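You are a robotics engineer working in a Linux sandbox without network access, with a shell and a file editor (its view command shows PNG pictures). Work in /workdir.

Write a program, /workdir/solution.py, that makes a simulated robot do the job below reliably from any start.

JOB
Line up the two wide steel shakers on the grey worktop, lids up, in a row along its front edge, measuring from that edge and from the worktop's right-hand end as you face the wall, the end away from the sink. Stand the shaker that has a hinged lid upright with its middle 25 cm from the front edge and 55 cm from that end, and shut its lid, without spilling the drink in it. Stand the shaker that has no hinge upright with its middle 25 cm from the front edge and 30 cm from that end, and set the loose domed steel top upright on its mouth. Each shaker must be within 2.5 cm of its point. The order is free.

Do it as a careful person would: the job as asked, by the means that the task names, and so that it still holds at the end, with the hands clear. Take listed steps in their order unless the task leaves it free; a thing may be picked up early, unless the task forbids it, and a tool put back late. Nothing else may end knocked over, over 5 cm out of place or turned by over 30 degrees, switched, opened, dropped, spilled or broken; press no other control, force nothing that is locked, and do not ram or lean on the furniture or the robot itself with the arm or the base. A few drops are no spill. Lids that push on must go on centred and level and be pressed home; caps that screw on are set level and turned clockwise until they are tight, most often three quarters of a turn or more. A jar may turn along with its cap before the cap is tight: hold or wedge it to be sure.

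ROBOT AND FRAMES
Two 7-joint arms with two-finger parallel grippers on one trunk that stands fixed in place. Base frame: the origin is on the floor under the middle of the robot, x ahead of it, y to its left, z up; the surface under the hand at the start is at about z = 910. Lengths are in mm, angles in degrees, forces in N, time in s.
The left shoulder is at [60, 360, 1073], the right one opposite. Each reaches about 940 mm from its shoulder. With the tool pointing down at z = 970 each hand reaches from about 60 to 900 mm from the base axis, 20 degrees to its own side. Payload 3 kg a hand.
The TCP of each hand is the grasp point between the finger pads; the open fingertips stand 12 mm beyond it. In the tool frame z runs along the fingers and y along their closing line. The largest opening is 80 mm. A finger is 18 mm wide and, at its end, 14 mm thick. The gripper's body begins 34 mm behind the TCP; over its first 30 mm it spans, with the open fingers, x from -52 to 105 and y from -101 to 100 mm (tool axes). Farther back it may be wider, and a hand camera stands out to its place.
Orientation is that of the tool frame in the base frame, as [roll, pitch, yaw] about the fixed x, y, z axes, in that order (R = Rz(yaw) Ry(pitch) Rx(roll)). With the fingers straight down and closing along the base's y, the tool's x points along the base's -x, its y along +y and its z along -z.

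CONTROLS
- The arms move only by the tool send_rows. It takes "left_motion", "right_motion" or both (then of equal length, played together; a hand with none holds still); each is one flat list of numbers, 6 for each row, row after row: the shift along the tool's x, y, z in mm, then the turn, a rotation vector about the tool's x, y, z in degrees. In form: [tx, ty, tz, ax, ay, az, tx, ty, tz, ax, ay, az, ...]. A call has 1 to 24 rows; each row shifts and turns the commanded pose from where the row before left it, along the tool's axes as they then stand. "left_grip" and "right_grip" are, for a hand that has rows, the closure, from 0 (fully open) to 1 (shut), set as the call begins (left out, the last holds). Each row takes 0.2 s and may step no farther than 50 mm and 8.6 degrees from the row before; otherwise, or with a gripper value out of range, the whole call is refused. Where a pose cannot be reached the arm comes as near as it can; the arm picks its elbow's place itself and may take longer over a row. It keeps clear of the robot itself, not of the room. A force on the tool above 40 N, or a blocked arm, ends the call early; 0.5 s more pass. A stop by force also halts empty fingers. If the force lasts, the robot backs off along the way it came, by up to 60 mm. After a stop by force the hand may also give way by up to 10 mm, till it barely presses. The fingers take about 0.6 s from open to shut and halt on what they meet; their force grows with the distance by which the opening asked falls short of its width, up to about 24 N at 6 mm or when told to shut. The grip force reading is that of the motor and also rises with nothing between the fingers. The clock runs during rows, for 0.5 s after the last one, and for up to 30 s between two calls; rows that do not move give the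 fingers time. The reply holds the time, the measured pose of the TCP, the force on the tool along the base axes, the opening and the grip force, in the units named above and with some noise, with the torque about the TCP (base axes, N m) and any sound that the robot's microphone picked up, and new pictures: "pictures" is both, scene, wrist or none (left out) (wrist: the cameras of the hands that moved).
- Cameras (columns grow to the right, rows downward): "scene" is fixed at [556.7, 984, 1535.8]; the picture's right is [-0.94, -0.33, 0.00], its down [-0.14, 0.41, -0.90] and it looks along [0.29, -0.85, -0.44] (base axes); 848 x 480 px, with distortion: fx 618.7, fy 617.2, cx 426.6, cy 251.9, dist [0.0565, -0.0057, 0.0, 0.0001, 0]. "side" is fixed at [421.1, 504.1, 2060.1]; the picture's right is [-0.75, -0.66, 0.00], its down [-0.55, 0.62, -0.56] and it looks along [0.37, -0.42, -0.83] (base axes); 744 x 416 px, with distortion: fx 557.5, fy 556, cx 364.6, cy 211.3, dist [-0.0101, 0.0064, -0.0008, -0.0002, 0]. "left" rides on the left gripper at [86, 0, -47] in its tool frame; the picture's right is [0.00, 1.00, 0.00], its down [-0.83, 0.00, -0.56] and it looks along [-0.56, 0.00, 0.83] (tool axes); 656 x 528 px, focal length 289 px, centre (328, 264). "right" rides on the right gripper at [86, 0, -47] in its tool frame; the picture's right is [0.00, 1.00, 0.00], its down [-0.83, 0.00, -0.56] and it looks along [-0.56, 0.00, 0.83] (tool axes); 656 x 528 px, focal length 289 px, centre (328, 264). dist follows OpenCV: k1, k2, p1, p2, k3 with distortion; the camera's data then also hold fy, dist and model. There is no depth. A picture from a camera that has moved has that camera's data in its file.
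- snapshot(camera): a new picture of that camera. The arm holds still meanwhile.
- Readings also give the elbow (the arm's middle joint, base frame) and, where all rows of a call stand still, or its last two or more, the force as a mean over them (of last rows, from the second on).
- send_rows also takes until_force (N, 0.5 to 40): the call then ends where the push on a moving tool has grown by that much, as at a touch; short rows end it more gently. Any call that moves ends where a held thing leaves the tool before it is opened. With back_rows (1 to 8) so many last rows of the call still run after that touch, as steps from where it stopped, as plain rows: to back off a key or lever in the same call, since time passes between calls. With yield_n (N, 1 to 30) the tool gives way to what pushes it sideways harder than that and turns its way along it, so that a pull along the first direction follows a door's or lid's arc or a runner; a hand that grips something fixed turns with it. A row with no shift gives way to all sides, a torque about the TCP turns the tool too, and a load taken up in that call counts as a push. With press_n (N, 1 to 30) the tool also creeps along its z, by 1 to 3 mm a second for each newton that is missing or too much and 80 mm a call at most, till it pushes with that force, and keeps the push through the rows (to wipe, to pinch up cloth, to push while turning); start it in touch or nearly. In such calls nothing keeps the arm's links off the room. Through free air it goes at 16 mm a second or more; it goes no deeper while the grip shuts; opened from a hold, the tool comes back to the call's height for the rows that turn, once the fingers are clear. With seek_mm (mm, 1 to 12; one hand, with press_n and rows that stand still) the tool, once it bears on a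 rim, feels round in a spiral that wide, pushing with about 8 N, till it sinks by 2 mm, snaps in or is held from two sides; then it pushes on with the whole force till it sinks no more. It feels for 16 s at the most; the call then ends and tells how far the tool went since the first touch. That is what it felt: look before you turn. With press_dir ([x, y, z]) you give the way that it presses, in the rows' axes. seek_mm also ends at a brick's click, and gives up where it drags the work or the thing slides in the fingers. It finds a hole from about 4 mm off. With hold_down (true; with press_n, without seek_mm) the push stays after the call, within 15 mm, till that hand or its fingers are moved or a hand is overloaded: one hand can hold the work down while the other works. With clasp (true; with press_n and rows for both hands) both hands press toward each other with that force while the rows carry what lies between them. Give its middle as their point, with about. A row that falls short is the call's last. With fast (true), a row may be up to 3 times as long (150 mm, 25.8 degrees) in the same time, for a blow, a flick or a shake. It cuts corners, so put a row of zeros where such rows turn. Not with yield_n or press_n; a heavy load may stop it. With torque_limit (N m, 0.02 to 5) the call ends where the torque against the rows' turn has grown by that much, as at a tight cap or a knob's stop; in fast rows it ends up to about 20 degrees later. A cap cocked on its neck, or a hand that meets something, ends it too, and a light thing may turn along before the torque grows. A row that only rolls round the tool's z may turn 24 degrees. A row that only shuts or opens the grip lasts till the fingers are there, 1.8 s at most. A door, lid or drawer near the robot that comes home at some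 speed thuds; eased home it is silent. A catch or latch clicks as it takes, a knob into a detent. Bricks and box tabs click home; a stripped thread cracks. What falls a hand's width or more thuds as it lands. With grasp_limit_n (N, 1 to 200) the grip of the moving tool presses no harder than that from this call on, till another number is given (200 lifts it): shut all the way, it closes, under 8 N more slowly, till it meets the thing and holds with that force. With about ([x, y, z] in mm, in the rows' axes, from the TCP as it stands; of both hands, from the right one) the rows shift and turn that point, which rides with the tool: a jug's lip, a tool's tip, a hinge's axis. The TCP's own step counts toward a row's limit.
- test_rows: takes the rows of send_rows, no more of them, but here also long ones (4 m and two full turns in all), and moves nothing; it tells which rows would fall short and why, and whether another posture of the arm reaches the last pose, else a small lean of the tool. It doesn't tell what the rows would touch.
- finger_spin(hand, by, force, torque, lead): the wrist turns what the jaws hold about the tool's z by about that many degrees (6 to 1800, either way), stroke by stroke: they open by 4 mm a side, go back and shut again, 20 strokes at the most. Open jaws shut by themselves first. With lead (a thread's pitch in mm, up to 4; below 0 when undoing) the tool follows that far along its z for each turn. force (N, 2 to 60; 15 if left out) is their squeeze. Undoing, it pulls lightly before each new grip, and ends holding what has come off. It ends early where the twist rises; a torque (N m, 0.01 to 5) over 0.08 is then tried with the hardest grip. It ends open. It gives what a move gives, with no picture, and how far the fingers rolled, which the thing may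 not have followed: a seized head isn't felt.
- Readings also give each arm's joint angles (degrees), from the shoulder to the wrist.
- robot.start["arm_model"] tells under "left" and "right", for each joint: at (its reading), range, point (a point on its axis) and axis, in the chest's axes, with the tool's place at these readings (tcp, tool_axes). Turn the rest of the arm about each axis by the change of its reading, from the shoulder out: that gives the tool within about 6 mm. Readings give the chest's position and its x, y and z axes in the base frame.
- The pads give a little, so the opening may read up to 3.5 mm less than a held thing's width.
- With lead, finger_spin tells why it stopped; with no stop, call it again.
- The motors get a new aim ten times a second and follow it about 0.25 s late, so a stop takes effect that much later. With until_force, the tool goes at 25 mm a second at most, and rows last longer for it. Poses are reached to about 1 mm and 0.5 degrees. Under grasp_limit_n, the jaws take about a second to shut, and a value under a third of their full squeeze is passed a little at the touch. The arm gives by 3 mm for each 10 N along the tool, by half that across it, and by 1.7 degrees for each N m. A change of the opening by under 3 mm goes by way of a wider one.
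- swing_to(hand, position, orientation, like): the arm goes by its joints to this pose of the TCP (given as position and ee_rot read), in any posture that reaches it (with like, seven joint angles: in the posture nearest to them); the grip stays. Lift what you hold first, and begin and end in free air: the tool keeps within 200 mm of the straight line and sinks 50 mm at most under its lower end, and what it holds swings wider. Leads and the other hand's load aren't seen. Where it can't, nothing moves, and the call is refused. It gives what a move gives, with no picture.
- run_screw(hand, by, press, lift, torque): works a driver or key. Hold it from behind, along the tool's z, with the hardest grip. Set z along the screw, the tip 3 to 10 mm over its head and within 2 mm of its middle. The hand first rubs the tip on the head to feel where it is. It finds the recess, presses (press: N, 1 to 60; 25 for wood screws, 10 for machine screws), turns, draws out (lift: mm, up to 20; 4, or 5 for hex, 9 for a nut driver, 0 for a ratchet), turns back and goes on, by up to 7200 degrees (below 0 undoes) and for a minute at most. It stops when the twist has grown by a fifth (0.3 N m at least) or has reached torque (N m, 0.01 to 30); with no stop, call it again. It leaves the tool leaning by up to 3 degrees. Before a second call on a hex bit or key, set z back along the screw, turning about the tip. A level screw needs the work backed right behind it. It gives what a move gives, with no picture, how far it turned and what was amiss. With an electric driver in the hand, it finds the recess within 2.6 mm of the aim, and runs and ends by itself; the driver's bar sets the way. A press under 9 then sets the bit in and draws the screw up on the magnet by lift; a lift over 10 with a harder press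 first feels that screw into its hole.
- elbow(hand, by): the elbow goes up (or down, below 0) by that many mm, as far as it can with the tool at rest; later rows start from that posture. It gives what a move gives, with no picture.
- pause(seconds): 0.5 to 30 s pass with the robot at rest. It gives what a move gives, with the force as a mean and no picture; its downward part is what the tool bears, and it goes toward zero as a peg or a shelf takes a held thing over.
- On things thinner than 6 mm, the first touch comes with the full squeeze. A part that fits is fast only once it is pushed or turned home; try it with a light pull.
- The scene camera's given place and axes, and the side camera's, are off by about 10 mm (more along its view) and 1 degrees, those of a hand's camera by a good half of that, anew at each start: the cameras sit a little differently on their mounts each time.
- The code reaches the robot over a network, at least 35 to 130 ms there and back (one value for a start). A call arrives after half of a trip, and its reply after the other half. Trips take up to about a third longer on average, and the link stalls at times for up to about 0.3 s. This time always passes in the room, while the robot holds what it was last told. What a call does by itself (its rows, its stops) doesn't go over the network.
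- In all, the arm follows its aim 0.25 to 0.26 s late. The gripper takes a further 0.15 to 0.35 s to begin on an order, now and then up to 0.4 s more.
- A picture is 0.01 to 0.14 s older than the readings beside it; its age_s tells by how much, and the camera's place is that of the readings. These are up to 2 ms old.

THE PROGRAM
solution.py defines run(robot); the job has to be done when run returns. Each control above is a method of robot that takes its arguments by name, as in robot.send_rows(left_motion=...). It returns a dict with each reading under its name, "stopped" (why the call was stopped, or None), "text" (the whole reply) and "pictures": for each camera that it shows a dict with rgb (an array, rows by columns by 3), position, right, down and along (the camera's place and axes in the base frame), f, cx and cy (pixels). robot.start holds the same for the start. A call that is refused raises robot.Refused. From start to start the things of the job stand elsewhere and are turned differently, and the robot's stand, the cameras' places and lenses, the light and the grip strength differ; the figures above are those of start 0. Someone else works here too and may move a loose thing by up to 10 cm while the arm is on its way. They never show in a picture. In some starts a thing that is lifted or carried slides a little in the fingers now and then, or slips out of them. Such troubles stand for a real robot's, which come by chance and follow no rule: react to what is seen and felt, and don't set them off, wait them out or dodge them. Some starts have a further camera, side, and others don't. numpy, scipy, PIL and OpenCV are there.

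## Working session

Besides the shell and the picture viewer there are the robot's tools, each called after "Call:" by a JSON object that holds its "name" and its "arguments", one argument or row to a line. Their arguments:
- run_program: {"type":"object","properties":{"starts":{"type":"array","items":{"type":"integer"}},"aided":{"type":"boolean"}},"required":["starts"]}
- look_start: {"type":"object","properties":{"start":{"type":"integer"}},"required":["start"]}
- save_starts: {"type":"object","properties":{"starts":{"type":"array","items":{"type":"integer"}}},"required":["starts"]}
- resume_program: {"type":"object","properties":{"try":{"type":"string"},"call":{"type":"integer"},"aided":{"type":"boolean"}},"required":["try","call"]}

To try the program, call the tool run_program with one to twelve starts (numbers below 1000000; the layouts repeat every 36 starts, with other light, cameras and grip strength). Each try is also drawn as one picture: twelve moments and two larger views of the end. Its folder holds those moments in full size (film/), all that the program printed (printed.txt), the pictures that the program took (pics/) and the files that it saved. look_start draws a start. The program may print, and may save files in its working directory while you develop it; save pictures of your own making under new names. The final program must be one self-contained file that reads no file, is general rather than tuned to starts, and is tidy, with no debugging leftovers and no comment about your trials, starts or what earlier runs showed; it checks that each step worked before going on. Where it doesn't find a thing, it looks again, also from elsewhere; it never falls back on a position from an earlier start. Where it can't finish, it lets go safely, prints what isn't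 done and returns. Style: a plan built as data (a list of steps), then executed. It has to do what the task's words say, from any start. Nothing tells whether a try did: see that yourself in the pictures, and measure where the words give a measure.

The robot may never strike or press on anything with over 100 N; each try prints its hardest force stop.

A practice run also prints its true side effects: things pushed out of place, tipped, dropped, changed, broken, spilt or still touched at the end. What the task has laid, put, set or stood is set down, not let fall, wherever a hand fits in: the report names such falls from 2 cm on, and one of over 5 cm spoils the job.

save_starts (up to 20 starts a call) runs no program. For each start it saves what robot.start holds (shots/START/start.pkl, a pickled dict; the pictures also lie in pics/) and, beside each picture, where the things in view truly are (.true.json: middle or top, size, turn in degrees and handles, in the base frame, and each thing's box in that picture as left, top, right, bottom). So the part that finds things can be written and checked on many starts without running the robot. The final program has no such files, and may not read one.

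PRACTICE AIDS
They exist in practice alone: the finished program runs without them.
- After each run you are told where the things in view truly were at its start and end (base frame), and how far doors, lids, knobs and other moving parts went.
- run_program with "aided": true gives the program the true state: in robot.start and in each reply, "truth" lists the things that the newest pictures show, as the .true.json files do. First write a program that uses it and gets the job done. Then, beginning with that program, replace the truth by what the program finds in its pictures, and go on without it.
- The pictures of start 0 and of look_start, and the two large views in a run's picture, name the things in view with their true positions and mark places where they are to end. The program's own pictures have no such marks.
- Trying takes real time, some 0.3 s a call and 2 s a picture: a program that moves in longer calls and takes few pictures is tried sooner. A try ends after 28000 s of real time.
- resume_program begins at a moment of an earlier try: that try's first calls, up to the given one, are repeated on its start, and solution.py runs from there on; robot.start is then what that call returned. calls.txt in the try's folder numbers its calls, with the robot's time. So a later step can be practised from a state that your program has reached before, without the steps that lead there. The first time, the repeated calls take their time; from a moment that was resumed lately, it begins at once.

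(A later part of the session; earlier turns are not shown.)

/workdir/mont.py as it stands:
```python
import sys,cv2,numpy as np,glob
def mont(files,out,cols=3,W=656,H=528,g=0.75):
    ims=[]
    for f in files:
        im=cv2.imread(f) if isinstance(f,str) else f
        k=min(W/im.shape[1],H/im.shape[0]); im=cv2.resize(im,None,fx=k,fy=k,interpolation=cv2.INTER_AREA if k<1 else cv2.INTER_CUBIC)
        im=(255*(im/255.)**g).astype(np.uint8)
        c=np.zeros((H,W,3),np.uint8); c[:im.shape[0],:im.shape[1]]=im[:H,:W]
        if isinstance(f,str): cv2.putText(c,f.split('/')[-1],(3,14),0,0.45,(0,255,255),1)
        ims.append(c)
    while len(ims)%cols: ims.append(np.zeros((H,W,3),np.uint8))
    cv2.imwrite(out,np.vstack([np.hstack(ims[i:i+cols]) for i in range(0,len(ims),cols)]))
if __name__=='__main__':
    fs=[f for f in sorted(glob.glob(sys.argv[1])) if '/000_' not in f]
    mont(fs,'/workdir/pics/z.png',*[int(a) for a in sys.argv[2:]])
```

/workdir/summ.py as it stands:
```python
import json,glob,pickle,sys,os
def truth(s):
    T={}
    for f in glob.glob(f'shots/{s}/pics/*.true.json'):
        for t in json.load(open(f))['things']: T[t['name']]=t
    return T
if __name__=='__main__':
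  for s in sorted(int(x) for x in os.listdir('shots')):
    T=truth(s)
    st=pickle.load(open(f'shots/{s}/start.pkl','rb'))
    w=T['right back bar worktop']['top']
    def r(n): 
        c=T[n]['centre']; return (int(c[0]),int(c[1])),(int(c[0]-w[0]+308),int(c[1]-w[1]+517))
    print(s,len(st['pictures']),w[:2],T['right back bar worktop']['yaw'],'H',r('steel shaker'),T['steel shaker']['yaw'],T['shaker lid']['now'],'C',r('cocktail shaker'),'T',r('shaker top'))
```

View /workdir/pics/z.png

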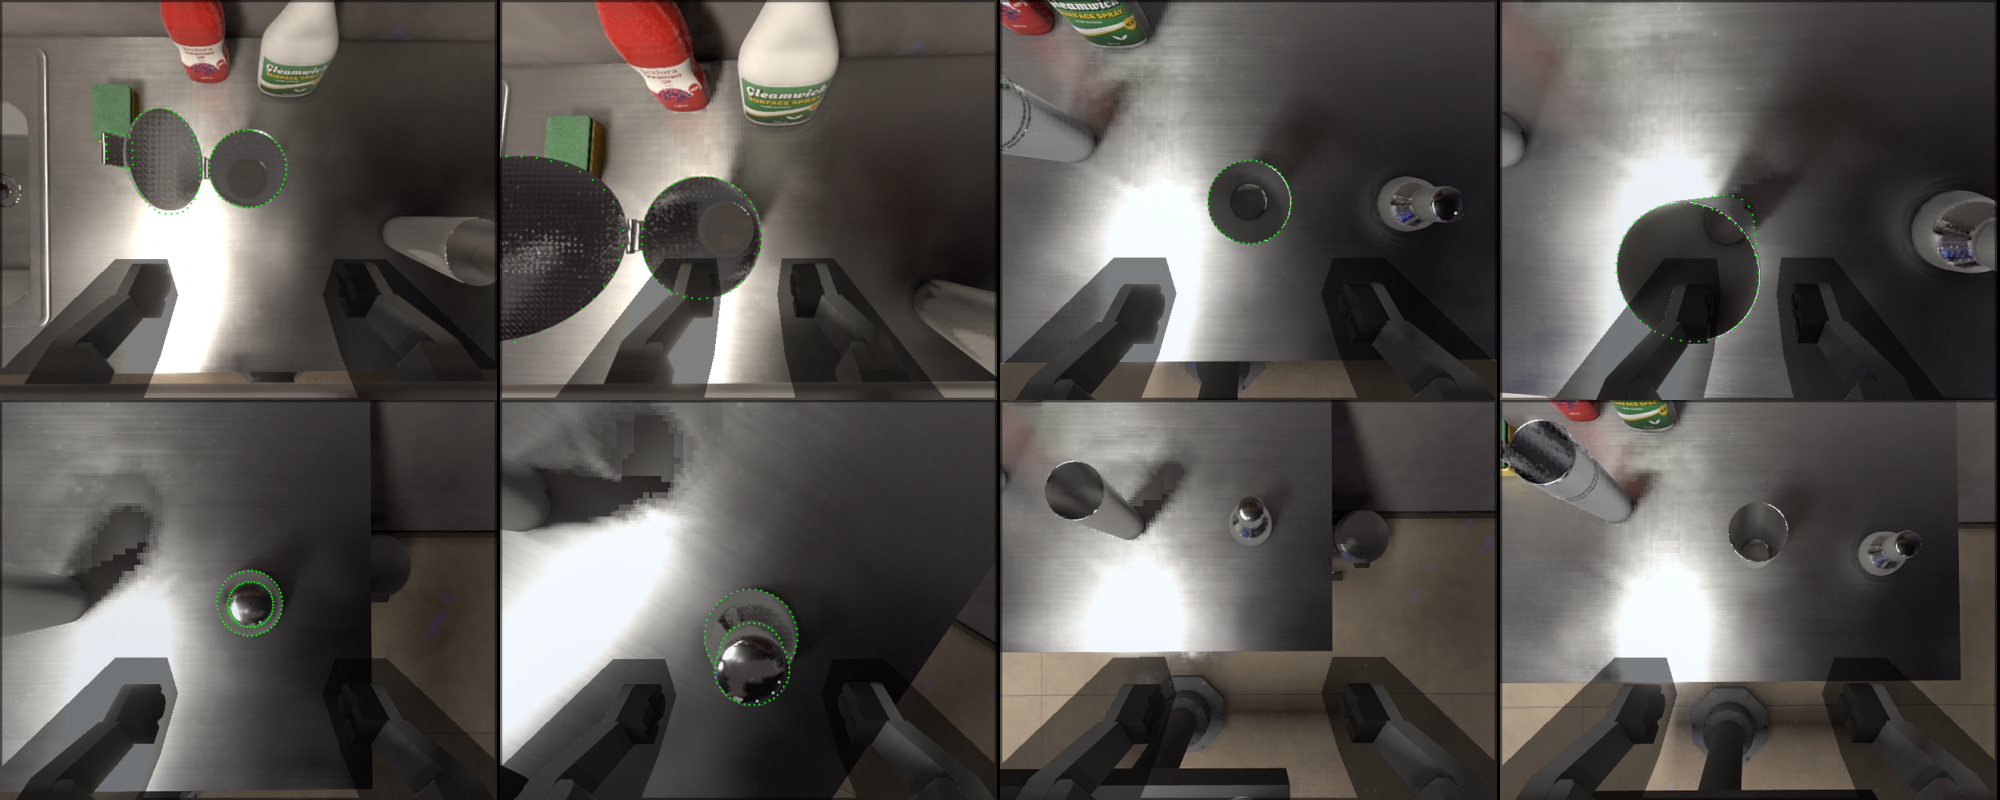

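```bash
cd /workdir && cat src/00_head.py src/10_vision.py
```

```text
"""Line up two steel shakers on the worktop, shut the hinged lid and set the loose top on.

The shakers are wider than the jaws, so each is pinched by its rim. Things are found by matching
the outlines of their known shapes in the pictures of the hand cameras.
Lengths are in mm, angles in degrees and forces in N, all in the robot's base frame.
"""
import itertools
from collections import namedtuple

import cv2
import numpy as np
from scipy import ndimage
from scipy.spatial.transform import Rotation

WORKTOP_Z = 910.0
UP = np.array([0.0, 0.0, 1.0])


# ---------------------------------------------------------------------------- geometry

def turn(axis, degrees):
    return Rotation.from_rotvec(np.radians(degrees) * np.asarray(axis, float)).as_matrix()


def level(degrees):
    """The level unit vector with this bearing."""
    return np.array([np.cos(np.radians(degrees)), np.sin(np.radians(degrees)), 0.0])


def bearing(vector):
    return np.degrees(np.arctan2(vector[1], vector[0]))


def wrap(degrees):
    return (degrees + 180.0) % 360.0 - 180.0


def at_height(point, z):
    return np.array([point[0], point[1], z])


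def gap(a, b):
    """The level distance between points."""
    return np.linalg.norm(np.asarray(a)[..., :2] - np.asarray(b)[..., :2], axis=-1)


def rings(*profile):
    """Points on the circles (radius, height) of a turned part."""
    angle = np.linspace(0, 2 * np.pi, 72, endpoint=False)
    return np.vstack([np.c_[r * np.cos(angle), r * np.sin(angle), np.full(72, float(z))]
                      for r, z in profile])


def block(xs, ys, zs):
    return np.array(list(itertools.product(xs, ys, zs)), float)


# ---------------------------------------------------------------------------- the things

# A shape is a list of convex parts, each a cloud of points about the middle of the thing's foot.
Shape = namedtuple("Shape", "name height radius parts")
PLAIN = Shape("plain shaker", 142.0, 42.0,
              [rings((41.2, 142)), rings((30, 0), (31.5, 3), (41.2, 142))])
HINGED = Shape("hinged shaker", 165.0, 43.0,
               [rings((41.2, 165)), rings((31, 0), (32.5, 4), (41, 118), (41.2, 165))])
TOP = Shape("domed top", 93.0, 43.0,
            [rings((22.7, 62), (22, 87), (19.5, 90), (10, 92.5)),
             rings((39.3, 0), (42.3, 10), (42.3, 15), (41.3, 21), (38, 30), (33, 40), (21.5, 54))])
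HINGE_OUT, HINGE_HEIGHT = 48.0, 168.0


def lid_parts(hinge_bearing, opening):
    """The lid's disc and tab about the foot of its shaker."""
    disc = rings((43, -1), (43, 3)) - [HINGE_OUT, 0, 0]
    tab = block((-90, -106), (-10, 10), (0, 3))
    return [(part @ turn([0, 1, 0], opening).T + [HINGE_OUT, 0, HINGE_HEIGHT]) @ turn(UP, hinge_bearing).T
            for part in (disc, tab)]


def posed(parts, foot, axes=np.eye(3)):
    return [part @ axes.T + foot for part in parts]


# ---------------------------------------------------------------------------- seeing

class View:
    """A hand camera's picture with its edges."""

    def __init__(self, picture, tcp, tool, opening):
        self.eye = np.array(picture["position"], float)
        self.axes = np.array([picture[key] for key in ("right", "down", "along")], float)
        self.focal = float(picture["f"])
        self.centre = np.array([picture["cx"], picture["cy"]], float)
        rgb = np.asarray(picture["rgb"], np.float32)
        self.colour = np.log(cv2.GaussianBlur(rgb, (0, 0), 0.8) + 12)
        grey = self.colour.mean(axis=2)
        gx, gy = (cv2.Scharr(grey, cv2.CV_32F, *order) / 32 for order in ((1, 0), (0, 1)))
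        self.slope = np.dstack([gx, gy])
        xx, yy, xy = (cv2.GaussianBlur(a * b, (0, 0), 1.2) for a, b in ((gx, gx), (gy, gy), (gx, gy)))
        self.noise = float(np.sqrt(np.median(xx + yy)))
        strength = xx + yy + (3 * self.noise) ** 2
        self.grain = np.dstack([(xx - yy) / strength, 2 * xy / strength])
        self.clear = np.zeros(grey.shape, np.uint8)
        self.clear[3:-3, 3:-3] = 1
        for side in (-1, 1):
            tip = block((-13, 13), side * (opening / 2 + np.array([-4, 18])), (-10, 16))
            root = block((-15, 15), side * (opening / 2 + np.array([0, 32])), (-36,))
            self.hide(posed([np.vstack([tip, root])], tcp, tool))

    def project(self, points):
        local = (points - self.eye) @ self.axes.T
        return self.focal * local[..., :2] / np.maximum(local[..., 2:], 5.0) + self.centre

    def hide(self, parts):
        """Leave out what lies behind these parts."""
        for part in parts:
            cv2.fillConvexPoly(self.clear, cv2.convexHull(self.project(part).astype(np.int32)), 0)

    def pixels(self, uv):
        """Rows and columns of picture points, and which of them are in clear sight."""
        rows = np.clip(np.rint(uv[..., 1]), 0, self.clear.shape[0] - 1).astype(int)
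        columns = np.clip(np.rint(uv[..., 0]), 0, self.clear.shape[1] - 1).astype(int)
        return rows, columns, self.clear[rows, columns]

    def outline(self, parts, count=48):
        """Points on the unhidden outlines of the parts, and their normals in the picture."""
        points, normals, nearer = [], [], []
        for part in sorted(parts, key=lambda cloud: np.linalg.norm(cloud.mean(axis=0) - self.eye)):
            uv = self.project(part)
            loop = cv2.convexHull(uv.astype(np.float32), returnPoints=False).ravel()
            loop = np.r_[loop, loop[0]]
            sides = np.diff(uv[loop], axis=0)
            lengths = np.linalg.norm(sides, axis=1) + 1e-9
            outward = np.c_[sides[:, 1], -sides[:, 0]] / lengths[:, None]
            run = np.r_[0, np.cumsum(lengths)]
            samples = count if len(part) > 8 else count // 3
            spots = (np.arange(samples) + 0.5) * run[-1] / samples
            i = np.searchsorted(run, spots) - 1
            share = ((spots - run[i]) / lengths[i])[:, None]
            found = (1 - share) * part[loop[i]] + share * part[loop[i + 1]]
            shown = np.ones(samples, bool)
            for cover, reach in nearer:
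                shown &= (self.project(found) @ cover.T - reach).max(axis=1) > 2.0
            points.append(found[shown])
            normals.append(outward[i][shown])
            nearer.append((outward, (outward * uv[loop[:-1]]).sum(axis=1)))
        return np.vstack(points), np.vstack(normals)

    def agreement(self, points, normals):
        """How well the picture's edges run along an outline, and the share of it in sight."""
        rows, columns, clear = self.pixels(self.project(points))
        double = np.c_[normals[:, 0] ** 2 - normals[:, 1] ** 2, 2 * normals[:, 0] * normals[:, 1]]
        along = (self.grain[rows, columns] * double).sum(axis=-1)
        return (along * clear).mean(axis=-1), clear.mean(axis=-1)

    def match(self, parts):
        score, seen = self.agreement(*self.outline(parts))
        return score / max(seen, 0.5)

    def sweep(self, parts, xs, ys, cell=10):
        """The agreement and the share in sight for parts shifted to each place of a level grid."""
        score, seen = np.zeros((2, len(xs), len(ys)))
        for i, j in itertools.product(range(0, len(xs), cell), range(0, len(ys), cell)):
            x, y = np.meshgrid(xs[i:i + cell], ys[j:j + cell], indexing="ij")
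            shifts = np.dstack([x, y, np.zeros_like(x)])
            middle = shifts.mean(axis=(0, 1))
            points, normals = self.outline(posed(parts, middle))
            score[i:i + cell, j:j + cell], seen[i:i + cell, j:j + cell] = self.agreement(
                points + (shifts - middle)[:, :, None], normals)
        return score, seen

    def edge_offsets(self, points, normals, reach):
        """How far along each normal the nearest good edge lies, in pixels, and its weight."""
        steps = np.arange(-reach - 2, reach + 2.01, 0.25)
        uv = self.project(points)
        line = (uv[:, None] + steps[:, None] * normals[:, None]).astype(np.float32)
        slope = cv2.remap(self.slope, line[..., 0], line[..., 1], cv2.INTER_LINEAR)
        across = np.abs((slope * normals[:, None]).sum(axis=-1))
        across = ndimage.gaussian_filter1d(across, 3.5, axis=1)
        peak = (across >= np.roll(across, 1, 1)) & (across >= np.roll(across, -1, 1)) & (np.abs(steps) <= reach)
        quality = peak * across / (across + 3 * self.noise)
        best = (quality * np.exp(-0.5 * (steps / reach) ** 2)).argmax(axis=1)
        return steps[best], quality[np.arange(len(best)), best] * self.pixels(uv)[2]

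    def fit(self, parts, foot, axes=np.eye(3), shifts=np.eye(3)[:2], pivots=()):
        """Refine a thing's pose by shifts along, and turns about, the given directions."""
        foot = np.array(foot, float)
        for reach in (5.0, 4.0, 3.0, 2.0, 2.0):
            points, normals = self.outline(posed(parts, foot, axes), 120)
            offsets, trust = self.edge_offsets(points, normals, reach)
            moves = list(shifts) + [np.radians(np.cross(pivot, points - foot)) for pivot in pivots]
            uv = self.project(points)
            effect = np.stack([((self.project(points + move) - uv) * normals).sum(axis=1) for move in moves], 1)
            change = np.zeros(len(moves))
            for _ in range(5):
                weight = trust / (1 + ((offsets - effect @ change) / (reach / 3)) ** 2)
                change = np.linalg.solve(effect.T @ (effect * weight[:, None]) + 0.02 * np.eye(len(moves)),
                                         effect.T @ (offsets * weight))
            foot += change[:len(shifts)] @ shifts
            for pivot, angle in zip(pivots, change[len(shifts):]):
                axes = turn(pivot, angle) @ axes
        return foot, axes

    def find(self, shape, near, reach):
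        """The foot of an upright thing within reach of a place, and how well it matches."""
        step = max(1.0, 3.0 * (self.eye[2] - near[2] - shape.height) / self.focal)
        xs, ys = (np.arange(c - reach, c + reach + step, step) for c in near[:2])
        score, seen = self.sweep(posed(shape.parts, near[2] * UP), xs, ys, 14)
        i, j = np.unravel_index((score / np.maximum(seen, 0.5)).argmax(), score.shape)
        foot, _ = self.fit(shape.parts, [xs[i], ys[j], near[2]])
        return foot, self.match(posed(shape.parts, foot))


def find_in_all(views, parts, xs, ys):
    """For each place of a grid, how well all views together show the parts there."""
    total, sight = 0.0, 0.0
    for view in views:
        score, seen = view.sweep(parts, xs, ys)
        total = total + ndimage.maximum_filter(score, 5)
        sight = sight + seen
    return total / (sight + 0.5)


def find_lid(view, foot):
    """The bearing of the hinge, how far the lid stands open, and how well that matches."""
    def match(pose):
        parts = lid_parts(*pose) + HINGED.parts[:1]
        return view.match(posed(parts, foot))

    rough = sorted(itertools.product(range(-180, 180, 5), (0, 30, 55, 75, 90, 100, 108, 114, 120)), key=match)
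    near = [(hinge + a, np.clip(opening + b, 0, 120)) for hinge, opening in rough[-3:]
            for a in (-3, -1.5, 0, 1.5, 3) for b in (-9, -6, -3, 0, 3, 6, 9)]
    best = max(near, key=match)
    return best[0], best[1], match(best)


def find_corner(views):
    """The worktop's front right corner, the bearing from its front edge inward, and the clarity."""
    pitch = 2.0
    depth, width = np.arange(380, 1000, pitch), np.arange(-800, 300, pitch)
    best = (None, None, 0.0)
    for heading in np.arange(-8, 8.1, 0.5):
        grid = depth[:, None, None] * level(heading) + width[:, None] * level(heading + 90) + WORKTOP_Z * UP
        steps, sight = np.zeros((2, 2, len(depth), len(width)), np.float32)
        for view in views:
            uv = view.project(grid).astype(np.float32)
            flat = cv2.remap(view.colour, uv[..., 0], uv[..., 1], cv2.INTER_LINEAR)
            clear = ndimage.minimum_filter(view.pixels(uv)[2], 9)
            for axis in (0, 1):
                kernel = np.array([[1, 1, 1, 0, -1, -1, -1]], np.float32) / 3
                change = cv2.filter2D(flat, -1, kernel if axis else kernel.T)
                tint = change[..., 0] - change[..., 2]
                size = np.hypot(change.mean(axis=2), 2 * tint)
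                steps[axis] += clear * size / (size + 0.2)
                sight[axis] += clear
        legs = []
        for axis, count in ((0, 201), (1, 121)):
            leg, seen = (ndimage.uniform_filter1d(a[axis], count, 1 - axis, mode="constant", origin=-(count // 2))
                         for a in (steps, sight))
            legs.append(leg / np.maximum(seen, 0.8))
        score = np.sqrt(np.maximum(legs[0] * legs[1], 0))
        i, j = np.unravel_index(score.argmax(), score.shape)
        if score[i, j] > best[2]:
            best = (grid[i, j], heading, float(score[i, j]))
    return best
```

```bash
cd /workdir && cat src/20_arm.py && cat dev/e7.py && cat vt.py t2.py && ls runs dev
```

```text
# ---------------------------------------------------------------------------- the arms

TRAVEL_Z = WORKTOP_Z + 310.0
LOOK_TILT = 34.0
CAMERA = np.array([86.0, 0.0, -47.0])
STILL = np.zeros(6)


def tool_axes(heading, tilt=LOOK_TILT, lean=0.0):
    """Fingers down, tilted toward the heading, with the camera on the far side; lean tips them left."""
    return turn(UP, heading) @ turn([1, 0, 0], lean) @ turn([0, 1, 0], -tilt) @ np.diag([1.0, -1.0, -1.0])


def hand_points(opening):
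    """Points all over the fingers, the gripper's body, its camera and the wrist, in tool axes."""
    finger = opening / 2 + np.array([0.0, 16.0])
    return np.vstack([block((-9, 9), np.r_[finger, -finger], (12, -10, -30)),
                      block((-17, 0, 17), np.linspace(-102, 102, 15), (-34,)),
                      block((-28, 28), np.linspace(-102, 102, 15), (-52, -75, -100)),
                      block((40, 64, 86, 108), (-22, 0, 22), (-32, -55, -78)),
                      rings((48, -115), (48, -150), (60, -190))[::6]])


class Arm:
    """One arm with its hand and camera."""

    def __init__(self, robot, hand):
        self.robot, self.hand = robot, hand
        self.reading = robot.start
        model = robot.start["arm_model"][hand]
        self.shoulder = np.add(robot.start["chest position"], model["point"][1])
        self.outward = 1 if hand == "left" else -1

    @property
    def position(self):
        return np.array(self.reading[self.hand + "_position"], float)

    @property
    def axes(self):
        return Rotation.from_euler("xyz", self.reading[self.hand + "_ee_rot"], degrees=True).as_matrix()

    @property
    def opening(self):
        return float(self.reading[self.hand + "_gripper_width"])

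    def wrist(self, position, axes):
        """Where the wrist's middle lies for a tool pose."""
        flange = position - 207 * axes[:, 2]
        away = flange - self.shoulder
        away -= (away @ axes[:, 2]) * axes[:, 2]
        return flange - 88 * away / np.linalg.norm(away)

    def spare_reach(self, position, axes):
        return 716 - np.linalg.norm(self.wrist(position, axes) - self.shoulder)

    def rows(self, start, goal, step, smooth=False):
        """Rows along the straight line from one pose to another."""
        shift = goal[0] - start[0]
        spin = Rotation.from_matrix(start[1].T @ goal[1]).as_rotvec()
        needed = max(np.linalg.norm(shift) / step, np.degrees(np.linalg.norm(spin)) / min(8.0, step / 3), 1)
        shares = np.linspace(0, 1, int(np.ceil(needed * (np.pi / 2 if smooth else 1))) + 1)
        if smooth:
            shares = (1 - np.cos(np.pi * shares)) / 2
        return [np.r_[(start[1] @ Rotation.from_rotvec(a * spin).as_matrix()).T @ shift, np.degrees(spin)] * (b - a)
                for a, b in zip(shares, shares[1:])]

    def route(self, poses, step, smooth=False):
        poses = [(self.position, self.axes)] + list(poses)
        return [row for start, goal in zip(poses, poses[1:]) for row in self.rows(start, goal, step, smooth)]

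    def send(self, rows, opening=None, **options):
        """Play the rows. True if nothing stopped them."""
        if opening is not None:
            options[self.hand + "_grip"] = 1 - opening / 80
        for i in range(0, len(rows), 24):
            motion = {self.hand + "_motion": np.ravel(rows[i:i + 24]).tolist()}
            self.reading = self.robot.send_rows(**motion, **options)
            if self.reading["stopped"]:
                return False
        return True

    def move(self, *poses, step=40.0, smooth=False, **options):
        """Go through the poses. True if the tool arrived."""
        return (self.send(self.route(poses, step, smooth) + [STILL], **options)
                and np.linalg.norm(self.position - poses[-1][0]) < 8)

    def shift(self, by, step=15.0, **options):
        """Go straight on by so much without turning. True if nothing stopped the tool."""
        return self.send(self.route([(self.position + by, self.axes)], step), **options)

    def set_opening(self, opening):
        self.send([STILL] * 5, opening=opening)

    def can_follow(self, *poses):
        rows = self.route(poses, 1000.0)
        return "fall short" not in self.robot.test_rows(**{self.hand + "_motion": np.ravel(rows).tolist()})["text"]

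    def view(self):
        picture = self.robot.snapshot(camera=self.hand)["pictures"][self.hand]
        return View(picture, self.position, self.axes, self.opening)

    def face_camera_out(self):
        """Roll the hand until its camera is on the far side, the way that the last joint allows."""
        roll = np.degrees(np.arctan2(self.axes[0, 1], self.axes[0, 0]))
        if abs(roll) > 90:
            roll = self.outward * ((self.outward * roll) % 360)
            self.send([np.r_[0, 0, 0, 0, 0, roll / 12]] * 12, opening=80)

    def rise(self):
        """Back out of the things, first upward, then toward the shoulder as far as the reach asks."""
        if self.position[2] < TRAVEL_Z - 10:
            self.move((self.within_reach(at_height(self.position, TRAVEL_Z), self.axes), self.axes))

    def within_reach(self, position, axes):
        """The place nearest to this one, back along the hand's heading, that the tool can reach."""
        back = -level(bearing(axes[:, 0]))
        for _ in range(40):
            if self.spare_reach(position, axes) > 12:
                break
            position = position + 8 * back
        return position

    def look_down(self, place, z=TRAVEL_Z, heading=0.0, opening=80):
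        """A view from over a place."""
        axes = tool_axes(heading)
        self.rise()
        self.move((self.within_reach(at_height(place - axes @ CAMERA, z), axes), axes), opening=opening)
        return self.view()

    def park(self):
        self.rise()
        place = np.array([560.0, self.shoulder[1] + 40 * self.outward, TRAVEL_Z + 50])
        if np.linalg.norm(self.position - place) > 10:
            self.move((place, tool_axes(0)))

import pickle
def run(robot):
    A={h:Arm(robot,h) for h in('left','right')}
    log=[]
    snap=robot.snapshot
    class R:
        def __getattr__(s,n): return getattr(robot,n)
        def snapshot(s,camera):
            r=snap(camera=camera); p=dict(r['pictures'][camera]); p['rgb']=cv2.imencode('.png',p['rgb'])[1]
            a=A[camera]; log.append(dict(tag=tag[0],pic=p,truth=r['truth'],tcp=a.position,axes=a.axes,opening=a.opening,hand=camera)); return r
    tag=['survey']
    for a in A.values(): a.robot=R(); a.face_camera_out()
    r,l=A['right'],A['left']
    l.park()
    r.look_down(np.array([680.,-380,0]),z=1270); r.look_down(np.array([740.,-120,0]),z=1270); r.park()
    l.look_down(np.array([780.,120,0]),z=1270); l.look_down(np.array([800.,320,0]),z=1270)
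    def pos(n):
        for e in log[::-1]:
            for t in e['truth']:
                if t['name']==n: return np.array(t['centre'])
    tag[0]='H'; l.look_down(pos('steel shaker'))
    c=pos('steel shaker'); l.move((l.within_reach(np.array([c[0]-30,c[1]-45,1220]),tool_axes(0)),tool_axes(0)),(np.array([c[0],c[1]-42,1110]),tool_axes(0,41,4)),opening=36); l.view(); l.park()
    tag[0]='C'; r.look_down(pos('cocktail shaker'),z=1180)
    c=pos('cocktail shaker'); r.move((np.array([c[0],c[1]-40,1085]),tool_axes(0,27,4)),opening=36); r.view()
    tag[0]='T'; r.look_down(pos('shaker top'),z=1120)
    c=pos('shaker top'); r.move((np.array([c[0],c[1],1040]),tool_axes(30,27))); r.view()
    pickle.dump(log,open('log.pkl','wb'))
import pickle,glob,json,time,numpy as np,cv2,os
np.set_printoptions(precision=2,suppress=True,linewidth=200)
for f in sorted(glob.glob('/workdir/src/*.py')): exec(compile(open(f).read(),f,'exec'))
from summ import truth
CAM=np.array([[0,1,0],[-.8265,0,-.563],[-.563,0,.8265]])
def mkview(p,opening=80):
    A=np.array([p['right'],p['down'],p['along']]); tool=A.T@CAM; tcp=np.array(p['position'])-tool@[86,0,-47]
    v=View(p,tcp,tool,opening); v.rgb=p['rgb']; return v
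def loadpic(f):
    p=json.load(open(f[:-4]+'.json')); p['rgb']=cv2.imread(f)[...,::-1]; return p
def draw(v,partslist,k=1):
    im=(255*(v.rgb[...,::-1]/255.)**.75).astype('u1'); im[v.clear==0]//=2
    im=cv2.resize(im,None,fx=k,fy=k,interpolation=cv2.INTER_CUBIC)
    for parts in partslist:
        P,N=v.outline(parts)
        for u in v.project(P): cv2.circle(im,tuple(int(round(a)) for a in (u+.5)*k-.5),1,(0,255,0),-1)
    return im
NAMES={'cocktail shaker':PLAIN,'steel shaker':HINGED,'shaker top':TOP}
def loadlog(d):
    L=pickle.load(open(d+'/log.pkl','rb'))
    for e in L:
        e['pic']['rgb']=cv2.imdecode(e['pic']['rgb'],1); e['T']={t['name']:t for t in e.get('truth',[])}
    return L
def view_of(e):
    v=View(e['pic'],e['tcp'],e['axes'],e['opening']); v.rgb=e['pic']['rgb']; return v
from vt import *
from mont import mont
import sys
ims=[]
for d in sorted(glob.glob('runs/010_*')):
    s=int(d.split('start')[1]);T=truth(s%36);L=loadlog(d);V=[view_of(e) for e in L]
    w=np.array(T['right back bar worktop']['top'])+[-308,-517,0]
    t=time.time();c,h,q=find_corner(V[:2]); print(d,'corner err',c-w,h,round(q,2),f'{time.time()-t:.1f}s')
    xs=np.arange(w[0]+40,w[0]+520,4.);ys=np.arange(w[1]+40,w[1]+950,4.);o='';t=time.time()
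    for n,sh in NAMES.items():
        m=find_in_all(V[:4],posed(sh.parts,910*UP),xs,ys); m=ndimage.uniform_filter(m,3)
        i,j=np.unravel_index(m.argmax(),m.shape); c=np.array(T[n]['centre'][:2])
        far=np.hypot(xs[:,None]-c[0],ys[None]-c[1])>35
        o+=f' | {n[:8]} err {xs[i]-c[0]:4.0f} {ys[j]-c[1]:4.0f} true {m[~far].max():.2f} other {m[far].max():.2f}'
    print(o,f'{time.time()-t:.1f}s')
    for e,v in zip(L[4:],V[4:]):
        n={'H':'steel shaker','C':'cocktail shaker','T':'shaker top'}[e['tag']];c=np.r_[e['T'][n]['centre'][:2],910]
        t=time.time();f,q=v.find(NAMES[n],c+[11,7,0],120 if e['opening']>70 else 40);t=time.time()-t
        f3,_=v.fit(NAMES[n].parts,f,shifts=np.eye(3))
        o=f'   {e["tag"]} cam {v.eye-c} true {c[:2]} err {(f-c)[:2]} q {q:.2f} 3d {f3-c} {t:.1f}s'
        P=[posed(NAMES[n].parts,f)]
        if e['tag']=='H':
            l=find_lid(v,f); o+=f' lid {l[0]-90-e["T"][n]["yaw"]:.1f} {l[1]} {l[2]:.2f}'; P=[posed(lid_parts(*l[:2])+HINGED.parts,f)]
        print(o)
        if s==19: ims.append(draw(v,P))
    if s==19: ims+=[draw(v,[]) for v in V[:2]]
mont(ims,'pics/z.png',4,500,400,1)
dev:
base.py
e1.py
e2.py
e3.py
e4.py
e5.py
e6.py
e7.py

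runs:
003_start4
004_start4
005_start4
006_start4
007_start4
008_start1
009_start13
010_start12
010_start16
010_start19
010_start2
010_start5
010_start8
```

```bash
cd /workdir && cat dev/base.py; for i in 3 4 5 6; do echo "#### e$i"; cat dev/e$i.py; done; cat mont.py summ.py; ls runs/010_start5 runs/010_start5/*|head -50; cat runs/010_start5/calls.txt | cut -c1-200 | head -40
```

```text
import numpy as np, cv2, pickle
from scipy.spatial.transform import Rotation as Rot
np.set_printoptions(precision=1,suppress=True,linewidth=200)
def ori(head,tilt,flip=True):
    R=Rot.from_euler('z',head,degrees=True).as_matrix()@Rot.from_euler('y',-tilt,degrees=True).as_matrix()@np.diag([-1,1,-1.])
    return R@np.diag([-1,-1,1.]) if flip else R
class Bot:
    def __init__(s,robot): s.r=robot; s.last=robot.start; s.n=0
    def pose(s,h):
        return np.array(s.last[h+'_position'],float),Rot.from_euler('xyz',s.last[h+'_ee_rot'],degrees=True).as_matrix()
    def rows(s,h,p,R,step=40,turn=8):
        p0,R0=s.pose(h); rv=Rot.from_matrix(R0.T@R).as_rotvec()
        n=int(max(1,np.ceil(np.linalg.norm(p-p0)/step),np.ceil(np.degrees(np.linalg.norm(rv))/turn)))
        out=[];Rc=R0
        for i in range(n):
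            out.append(np.r_[Rc.T@(p-p0)/n,np.degrees(rv)/n]); Rc=Rc@Rot.from_rotvec(rv/n).as_matrix()
        return out
    def send(s,h,rows,grip=None,**k):
        if grip is not None: k[h+'_grip']=grip
        for i in range(0,len(rows),24):
            s.last=s.r.send_rows(**{h+'_motion':[float(x) for x in np.ravel(rows[i:i+24])]},**k)
            if s.last['stopped']: break
        s.show(h); return s.last
    def show(s,h):
        l=s.last
        print(f"t{l['t']:.1f}",h,l[h+'_position'],l[h+'_ee_rot'],'F',l[h+'_wrist_force'],'T',l[h+'_ft_torque'],'w',l[h+'_gripper_width'],l[h+'_gripper_force'],'q',np.round(l[h+'_joint angles']).astype(int),l['stopped'] or '',[ (k,l[k]) for k in l if 'sound' in k or 'heard' in k])
    def move(s,h,p,R=None,step=40,turn=8,**k):
        if R is None: R=s.pose(h)[1]
        return s.send(h,s.rows(h,np.array(p,float),R,step,turn),**k)
    def grip(s,h,g,**k): return s.send(h,[np.zeros(6)]*3,grip=g,**k)
    def flip(s,h):
        return s.send(h,[np.array([0,0,0,0,0,22.5 if h=="left" else -22.5])]*8)
    def snap(s,c,tag=''):
        r=s.r.snapshot(camera=c); s.n+=1
        pickle.dump(r,open(f'snap_{s.n:02d}_{c}{tag}.pkl','wb')); return r
    def truth(s,r=None):
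        return {t['name']:t for t in (r or s.r.start)['truth']}
#### e3
def tr(b,cam,names):
    T=b.truth(b.snap(cam))
    for n in names:
        if n in T: print('   TRUTH',n,{k:T[n][k] for k in T[n] if k in('centre','yaw','tilt','foot_top_z','now')})
    return T
def rot(ax,a): return Rot.from_euler(ax,a,degrees=True).as_matrix()
def run(robot):
    b=Bot(robot); h='left'
    b.move(h,b.pose(h)[0]+[-40,0,100],ori(0,34),grip=1)
    T=tr(b,h,['shaker lid','steel shaker'])
    piv=np.array(T['shaker lid']['pivot']); H=np.array(T['steel shaker']['centre'])
    u=H-piv; u[2]=0; u/=np.linalg.norm(u); Z=np.array([0,0,1.])
    R=ori(-20,34)
    def at(a,r=82,off=16):
        a=np.radians(a); return piv+r*(u*np.cos(a)+Z*np.sin(a))+off*(-u*np.sin(a)+Z*np.cos(a))
    p=at(120,85,35)
    b.move(h,[p[0],p[1],1225],R); b.move(h,p,R)
    for a in (110,95,80,65,50,35,20,10):
        b.move(h,at(a),R,step=8)
        tr(b,h if a!=80 else 'scene',['shaker lid'])
    r=b.move(h,at(0,70,0),R,step=3,until_force=8); print(r['text'][-300:])
    tr(b,h,['shaker lid','steel shaker'])
    b.move(h,b.pose(h)[0]+[-43,0,80],ori(0,34),grip=0)
    tr(b,h,['shaker lid','steel shaker'])
    b.move(h,[600,300,1250])
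    h='right'
    b.move(h,[700,-300,1200],ori(0,34),grip=0)
    T=tr(b,h,['shaker top','cocktail shaker'])
    D=np.array(T['shaker top']['centre']);C=np.array(T['cocktail shaker']['centre'])
    R=ori(45,34)
    b.move(h,[D[0],D[1],1100],R); b.move(h,[D[0],D[1],987],R,step=10,until_force=5)
    b.snap(h); b.grip(h,1); b.grip(h,1)
    b.move(h,[D[0],D[1],1000],R,step=5); tr(b,h,['shaker top'])
    b.move(h,[D[0],D[1],1160],R,step=20); tr(b,h,['shaker top'])
    R=ori(10,34)
    b.move(h,[C[0]-70,C[1],1160],R,step=20); tr(b,h,['shaker top'])
    b.move(h,[C[0],C[1],1140],R,step=20); tr(b,h,['shaker top'])
    r=b.move(h,[C[0],C[1],1105],R,step=3,until_force=4); print(r['text'][-300:]); tr(b,'scene',['shaker top','cocktail shaker'])
    b.grip(h,0)
    b.move(h,[C[0]-43,C[1],1220],R); tr(b,h,['shaker top','cocktail shaker'])
#### e4
def tr(b,cam,names):
    T=b.truth(b.snap(cam))
    for n in names:
        if n in T: print('   TRUTH',n,{k:T[n][k] for k in T[n] if k in('centre','yaw','tilt','foot_top_z','now')})
    return T
def run(robot):
    b=Bot(robot)
    h='right'
    b.show=lambda h:None
    b.move(h,[700,-300,1200],ori(10,34),grip=0)
    N=['shaker top','cocktail shaker']
    T=tr(b,h,N)
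    D=np.array(T['shaker top']['centre']);C=np.array(T['cocktail shaker']['centre'])
    R=ori(45,34)
    b.move(h,[D[0],D[1],1100],R); b.move(h,[D[0],D[1],985],R,step=20)
    for dx,dy,z0 in ((0,0,1150),(3,0,1150),(0,6,1150),(-9,0,1150)):
        b.grip(h,1); b.grip(h,1); print('w',b.last['right_gripper_width'])
        p=b.pose(h)[0]
        b.move(h,[p[0],p[1],z0],R,step=20)
        R=ori(10,34)
        b.move(h,[C[0]+dx,C[1]+dy,1140],R,step=20); b.grip(h,1); print('off',dx,dy); Bot.show(b,h); tr(b,h,N)
        r=b.move(h,[C[0]+dx,C[1]+dy,1105],R,step=3,until_force=3); Bot.show(b,h); tr(b,'scene',N)
        b.grip(h,0)
        b.move(h,[C[0],C[1],1180],R); b.move(h,[C[0]-43,C[1],1220],R); T=tr(b,h,N); b.snap('scene')
        D=np.array(T['shaker top']['centre']);C=np.array(T['cocktail shaker']['centre'])
        b.move(h,[D[0],D[1],1180],R); b.move(h,D+[0,0,29],R,step=20)
#### e5
def tr(b,cam,names):
    T=b.truth(b.snap(cam))
    for n in names:
        if n in T: print('   TRUTH',n,{k:T[n][k] for k in T[n] if k in('centre','tilt','foot_top_z','now')})
    return T
def run(robot):
    b=Bot(robot); T=b.truth()
    h='right'
    b.show=lambda h:None
    b.flip(h)
    N=['shaker top','cocktail shaker']
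    D=np.array(T['shaker top']['centre']);C=np.array(T['cocktail shaker']['centre'])
    b.move(h,[C[0]-43,C[1]-41,1190],ori(0,34),grip=0.6)
    for tilt in (20,34,45,55):
        R=ori(0,tilt)
        b.move(h,[C[0],C[1]-41,1085],R)
        b.move(h,[C[0],C[1]-41,1015],R,step=5,until_force=2); print('tilt',tilt); Bot.show(b,h)
        b.move(h,[C[0],C[1]-41,1085],R)
    b.move(h,[D[0]-43,D[1],1150],ori(0,34),grip=0)
    T=tr(b,'scene',N)
    D=np.array(T['shaker top']['centre']);C=np.array(T['cocktail shaker']['centre'])
    R=ori(10,34)
    b.move(h,[D[0],D[1],1100],R); b.move(h,[D[0],D[1],985],R,step=20)
    for dx,dy,z0 in ((0,0,1150),(2,0,1150),(0,4,1150),(-6,0,1150),(0,-9,1150)):
        b.grip(h,1); b.grip(h,1); print('w',b.last['right_gripper_width'])
        p=b.pose(h)[0]
        b.move(h,[p[0],p[1],z0],R,step=20)
        b.move(h,[C[0]+dx,C[1]+dy,1140],R,step=20); b.move(h,[C[0]+dx,C[1]+dy,1140],R); print('off',dx,dy); Bot.show(b,h); tr(b,h,N)
        if b.last['right_gripper_width']<30: return
        r=b.move(h,[C[0]+dx,C[1]+dy,1105],R,step=3,until_force=3); Bot.show(b,h); tr(b,'scene',N)
        b.grip(h,0)
        b.move(h,[C[0],C[1],1180],R); b.move(h,[C[0]-43,C[1],1220],R); T=tr(b,h,N); b.snap('scene')
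        D=np.array(T['shaker top']['centre']);C=np.array(T['cocktail shaker']['centre'])
        if D[2]<1050: return
        b.move(h,[D[0],D[1],1180],R); b.move(h,D+[0,0,29],R,step=20)
#### e6
def run(robot):
    b=Bot(robot); T=b.truth()
    h='right'
    b.show=lambda h:None
    r=robot.test_rows(right_motion=[0,0,0,0,0,180]); print(r)
    r=robot.test_rows(right_motion=[0,0,10,0,0,0]); print(r)
    def pos(n): return np.array(b.truth(b.snap('scene'))[n]['centre'])
    D=pos('shaker top')
    b.move(h,[D[0]-60,D[1]+60,1150],ori(0,45,False)); D=pos('shaker top')
    b.move(h,[D[0]-60,D[1]+60,1040],ori(0,45,False)); b.grip(h,0); b.snap(h,'T')
    b.move(h,[D[0]-70,D[1]+45,1010],ori(0,45,False)); b.grip(h,0); b.snap(h,'T')
    b.move(h,[D[0]-60,D[1]+60,1150]); C=pos('cocktail shaker')
    b.move(h,[C[0]-120,C[1],1150],ori(15,45,False)); C=pos('cocktail shaker')
    b.move(h,[C[0]-120,C[1],1080],ori(15,45,False)); b.grip(h,0); b.snap(h,'C')
    b.move(h,[600,-250,1300],ori(0,0,False)); b.flip(h)
    b.move(h,[C[0]-43,C[1]-41,1150],ori(0,34),grip=0.6)
    for tilt in (20,34,45,55):
        R=ori(0,tilt)
        b.move(h,[C[0],C[1]-41,1085],R); C=pos('cocktail shaker')
        b.move(h,[C[0],C[1]-41,1075],R)
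        b.move(h,[C[0],C[1]-41,1015],R,step=5,until_force=2); print('tilt',tilt,C); Bot.show(b,h)
        b.move(h,[C[0],C[1]-41,1085],R)
    b.move(h,[550,-400,1250],ori(0,34))
    h='left'; H=pos('steel shaker')
    b.move(h,[H[0]-150,H[1]+20,1200],ori(0,45,False)); H=pos('steel shaker')
    b.move(h,[H[0]-130,H[1]+20,1120],ori(0,45,False)); b.grip(h,0); b.snap(h,'H')
import sys,cv2,numpy as np,glob
def mont(files,out,cols=3,W=656,H=528,g=0.75):
    ims=[]
    for f in files:
        im=cv2.imread(f) if isinstance(f,str) else f
        k=min(W/im.shape[1],H/im.shape[0]); im=cv2.resize(im,None,fx=k,fy=k,interpolation=cv2.INTER_AREA if k<1 else cv2.INTER_CUBIC)
        im=(255*(im/255.)**g).astype(np.uint8)
        c=np.zeros((H,W,3),np.uint8); c[:im.shape[0],:im.shape[1]]=im[:H,:W]
        if isinstance(f,str): cv2.putText(c,f.split('/')[-1],(3,14),0,0.45,(0,255,255),1)
        ims.append(c)
    while len(ims)%cols: ims.append(np.zeros((H,W,3),np.uint8))
    cv2.imwrite(out,np.vstack([np.hstack(ims[i:i+cols]) for i in range(0,len(ims),cols)]))
if __name__=='__main__':
    fs=[f for f in sorted(glob.glob(sys.argv[1])) if '/000_' not in f]
    mont(fs,'/workdir/pics/z.png',*[int(a) for a in sys.argv[2:]])
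import json,glob,pickle,sys,os
def truth(s):
    T={}
    for f in glob.glob(f'shots/{s}/pics/*.true.json'):
        for t in json.load(open(f))['things']: T[t['name']]=t
    return T
if __name__=='__main__':
  for s in sorted(int(x) for x in os.listdir('shots')):
    T=truth(s)
    st=pickle.load(open(f'shots/{s}/start.pkl','rb'))
    w=T['right back bar worktop']['top']
    def r(n): 
        c=T[n]['centre']; return (int(c[0]),int(c[1])),(int(c[0]-w[0]+308),int(c[1]-w[1]+517))
    print(s,len(st['pictures']),w[:2],T['right back bar worktop']['yaw'],'H',r('steel shaker'),T['steel shaker']['yaw'],T['shaker lid']['now'],'C',r('cocktail shaker'),'T',r('shaker top'))
runs/010_start5/calls.txt
runs/010_start5/film.png
runs/010_start5/log.pkl
runs/010_start5/printed.txt
runs/010_start5/solution.py

runs/010_start5:
calls.txt
film
film.png
log.pkl
pics
printed.txt
solution.py

runs/010_start5/film:
00_0s.png
01_6s.png
02_6s.png
03_13s.png
04_18s.png
05_18s.png
06_24s.png
07_24s.png
08_32s.png
09_38s.png
10_38s.png
11_40s.png

runs/010_start5/pics:
000_left.json
000_left.png
000_right.json
000_right.png
000_scene.json
000_scene.png
000_side.json
000_side.png
006_right.json
006_right.png
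009_right.json
009_right.png
013_left.json
013_left.png
015_left.json
015_left.png
017_left.json
017_left.png
020_left.json
020_left.png
1 3.1 s send_rows
2 6.1 s send_rows
3 8.1 s send_rows
4 10.7 s send_rows
5 10.7 s snapshot
6 13.2 s send_rows
7 13.2 s snapshot
8 15.8 s send_rows
9 18.4 s send_rows
10 18.5 s snapshot
11 20.7 s send_rows
12 20.8 s snapshot
13 22.3 s send_rows
14 22.4 s snapshot
15 24.2 s send_rows
16 24.3 s snapshot
17 25.8 s send_rows
18 28.7 s send_rows
19 32.0 s send_rows
20 32.1 s snapshot
21 33.8 s send_rows
22 33.8 s snapshot
23 35.5 s send_rows
24 37.8 s send_rows
25 37.9 s snapshot
26 39.7 s send_rows
27 39.8 s snapshot
```

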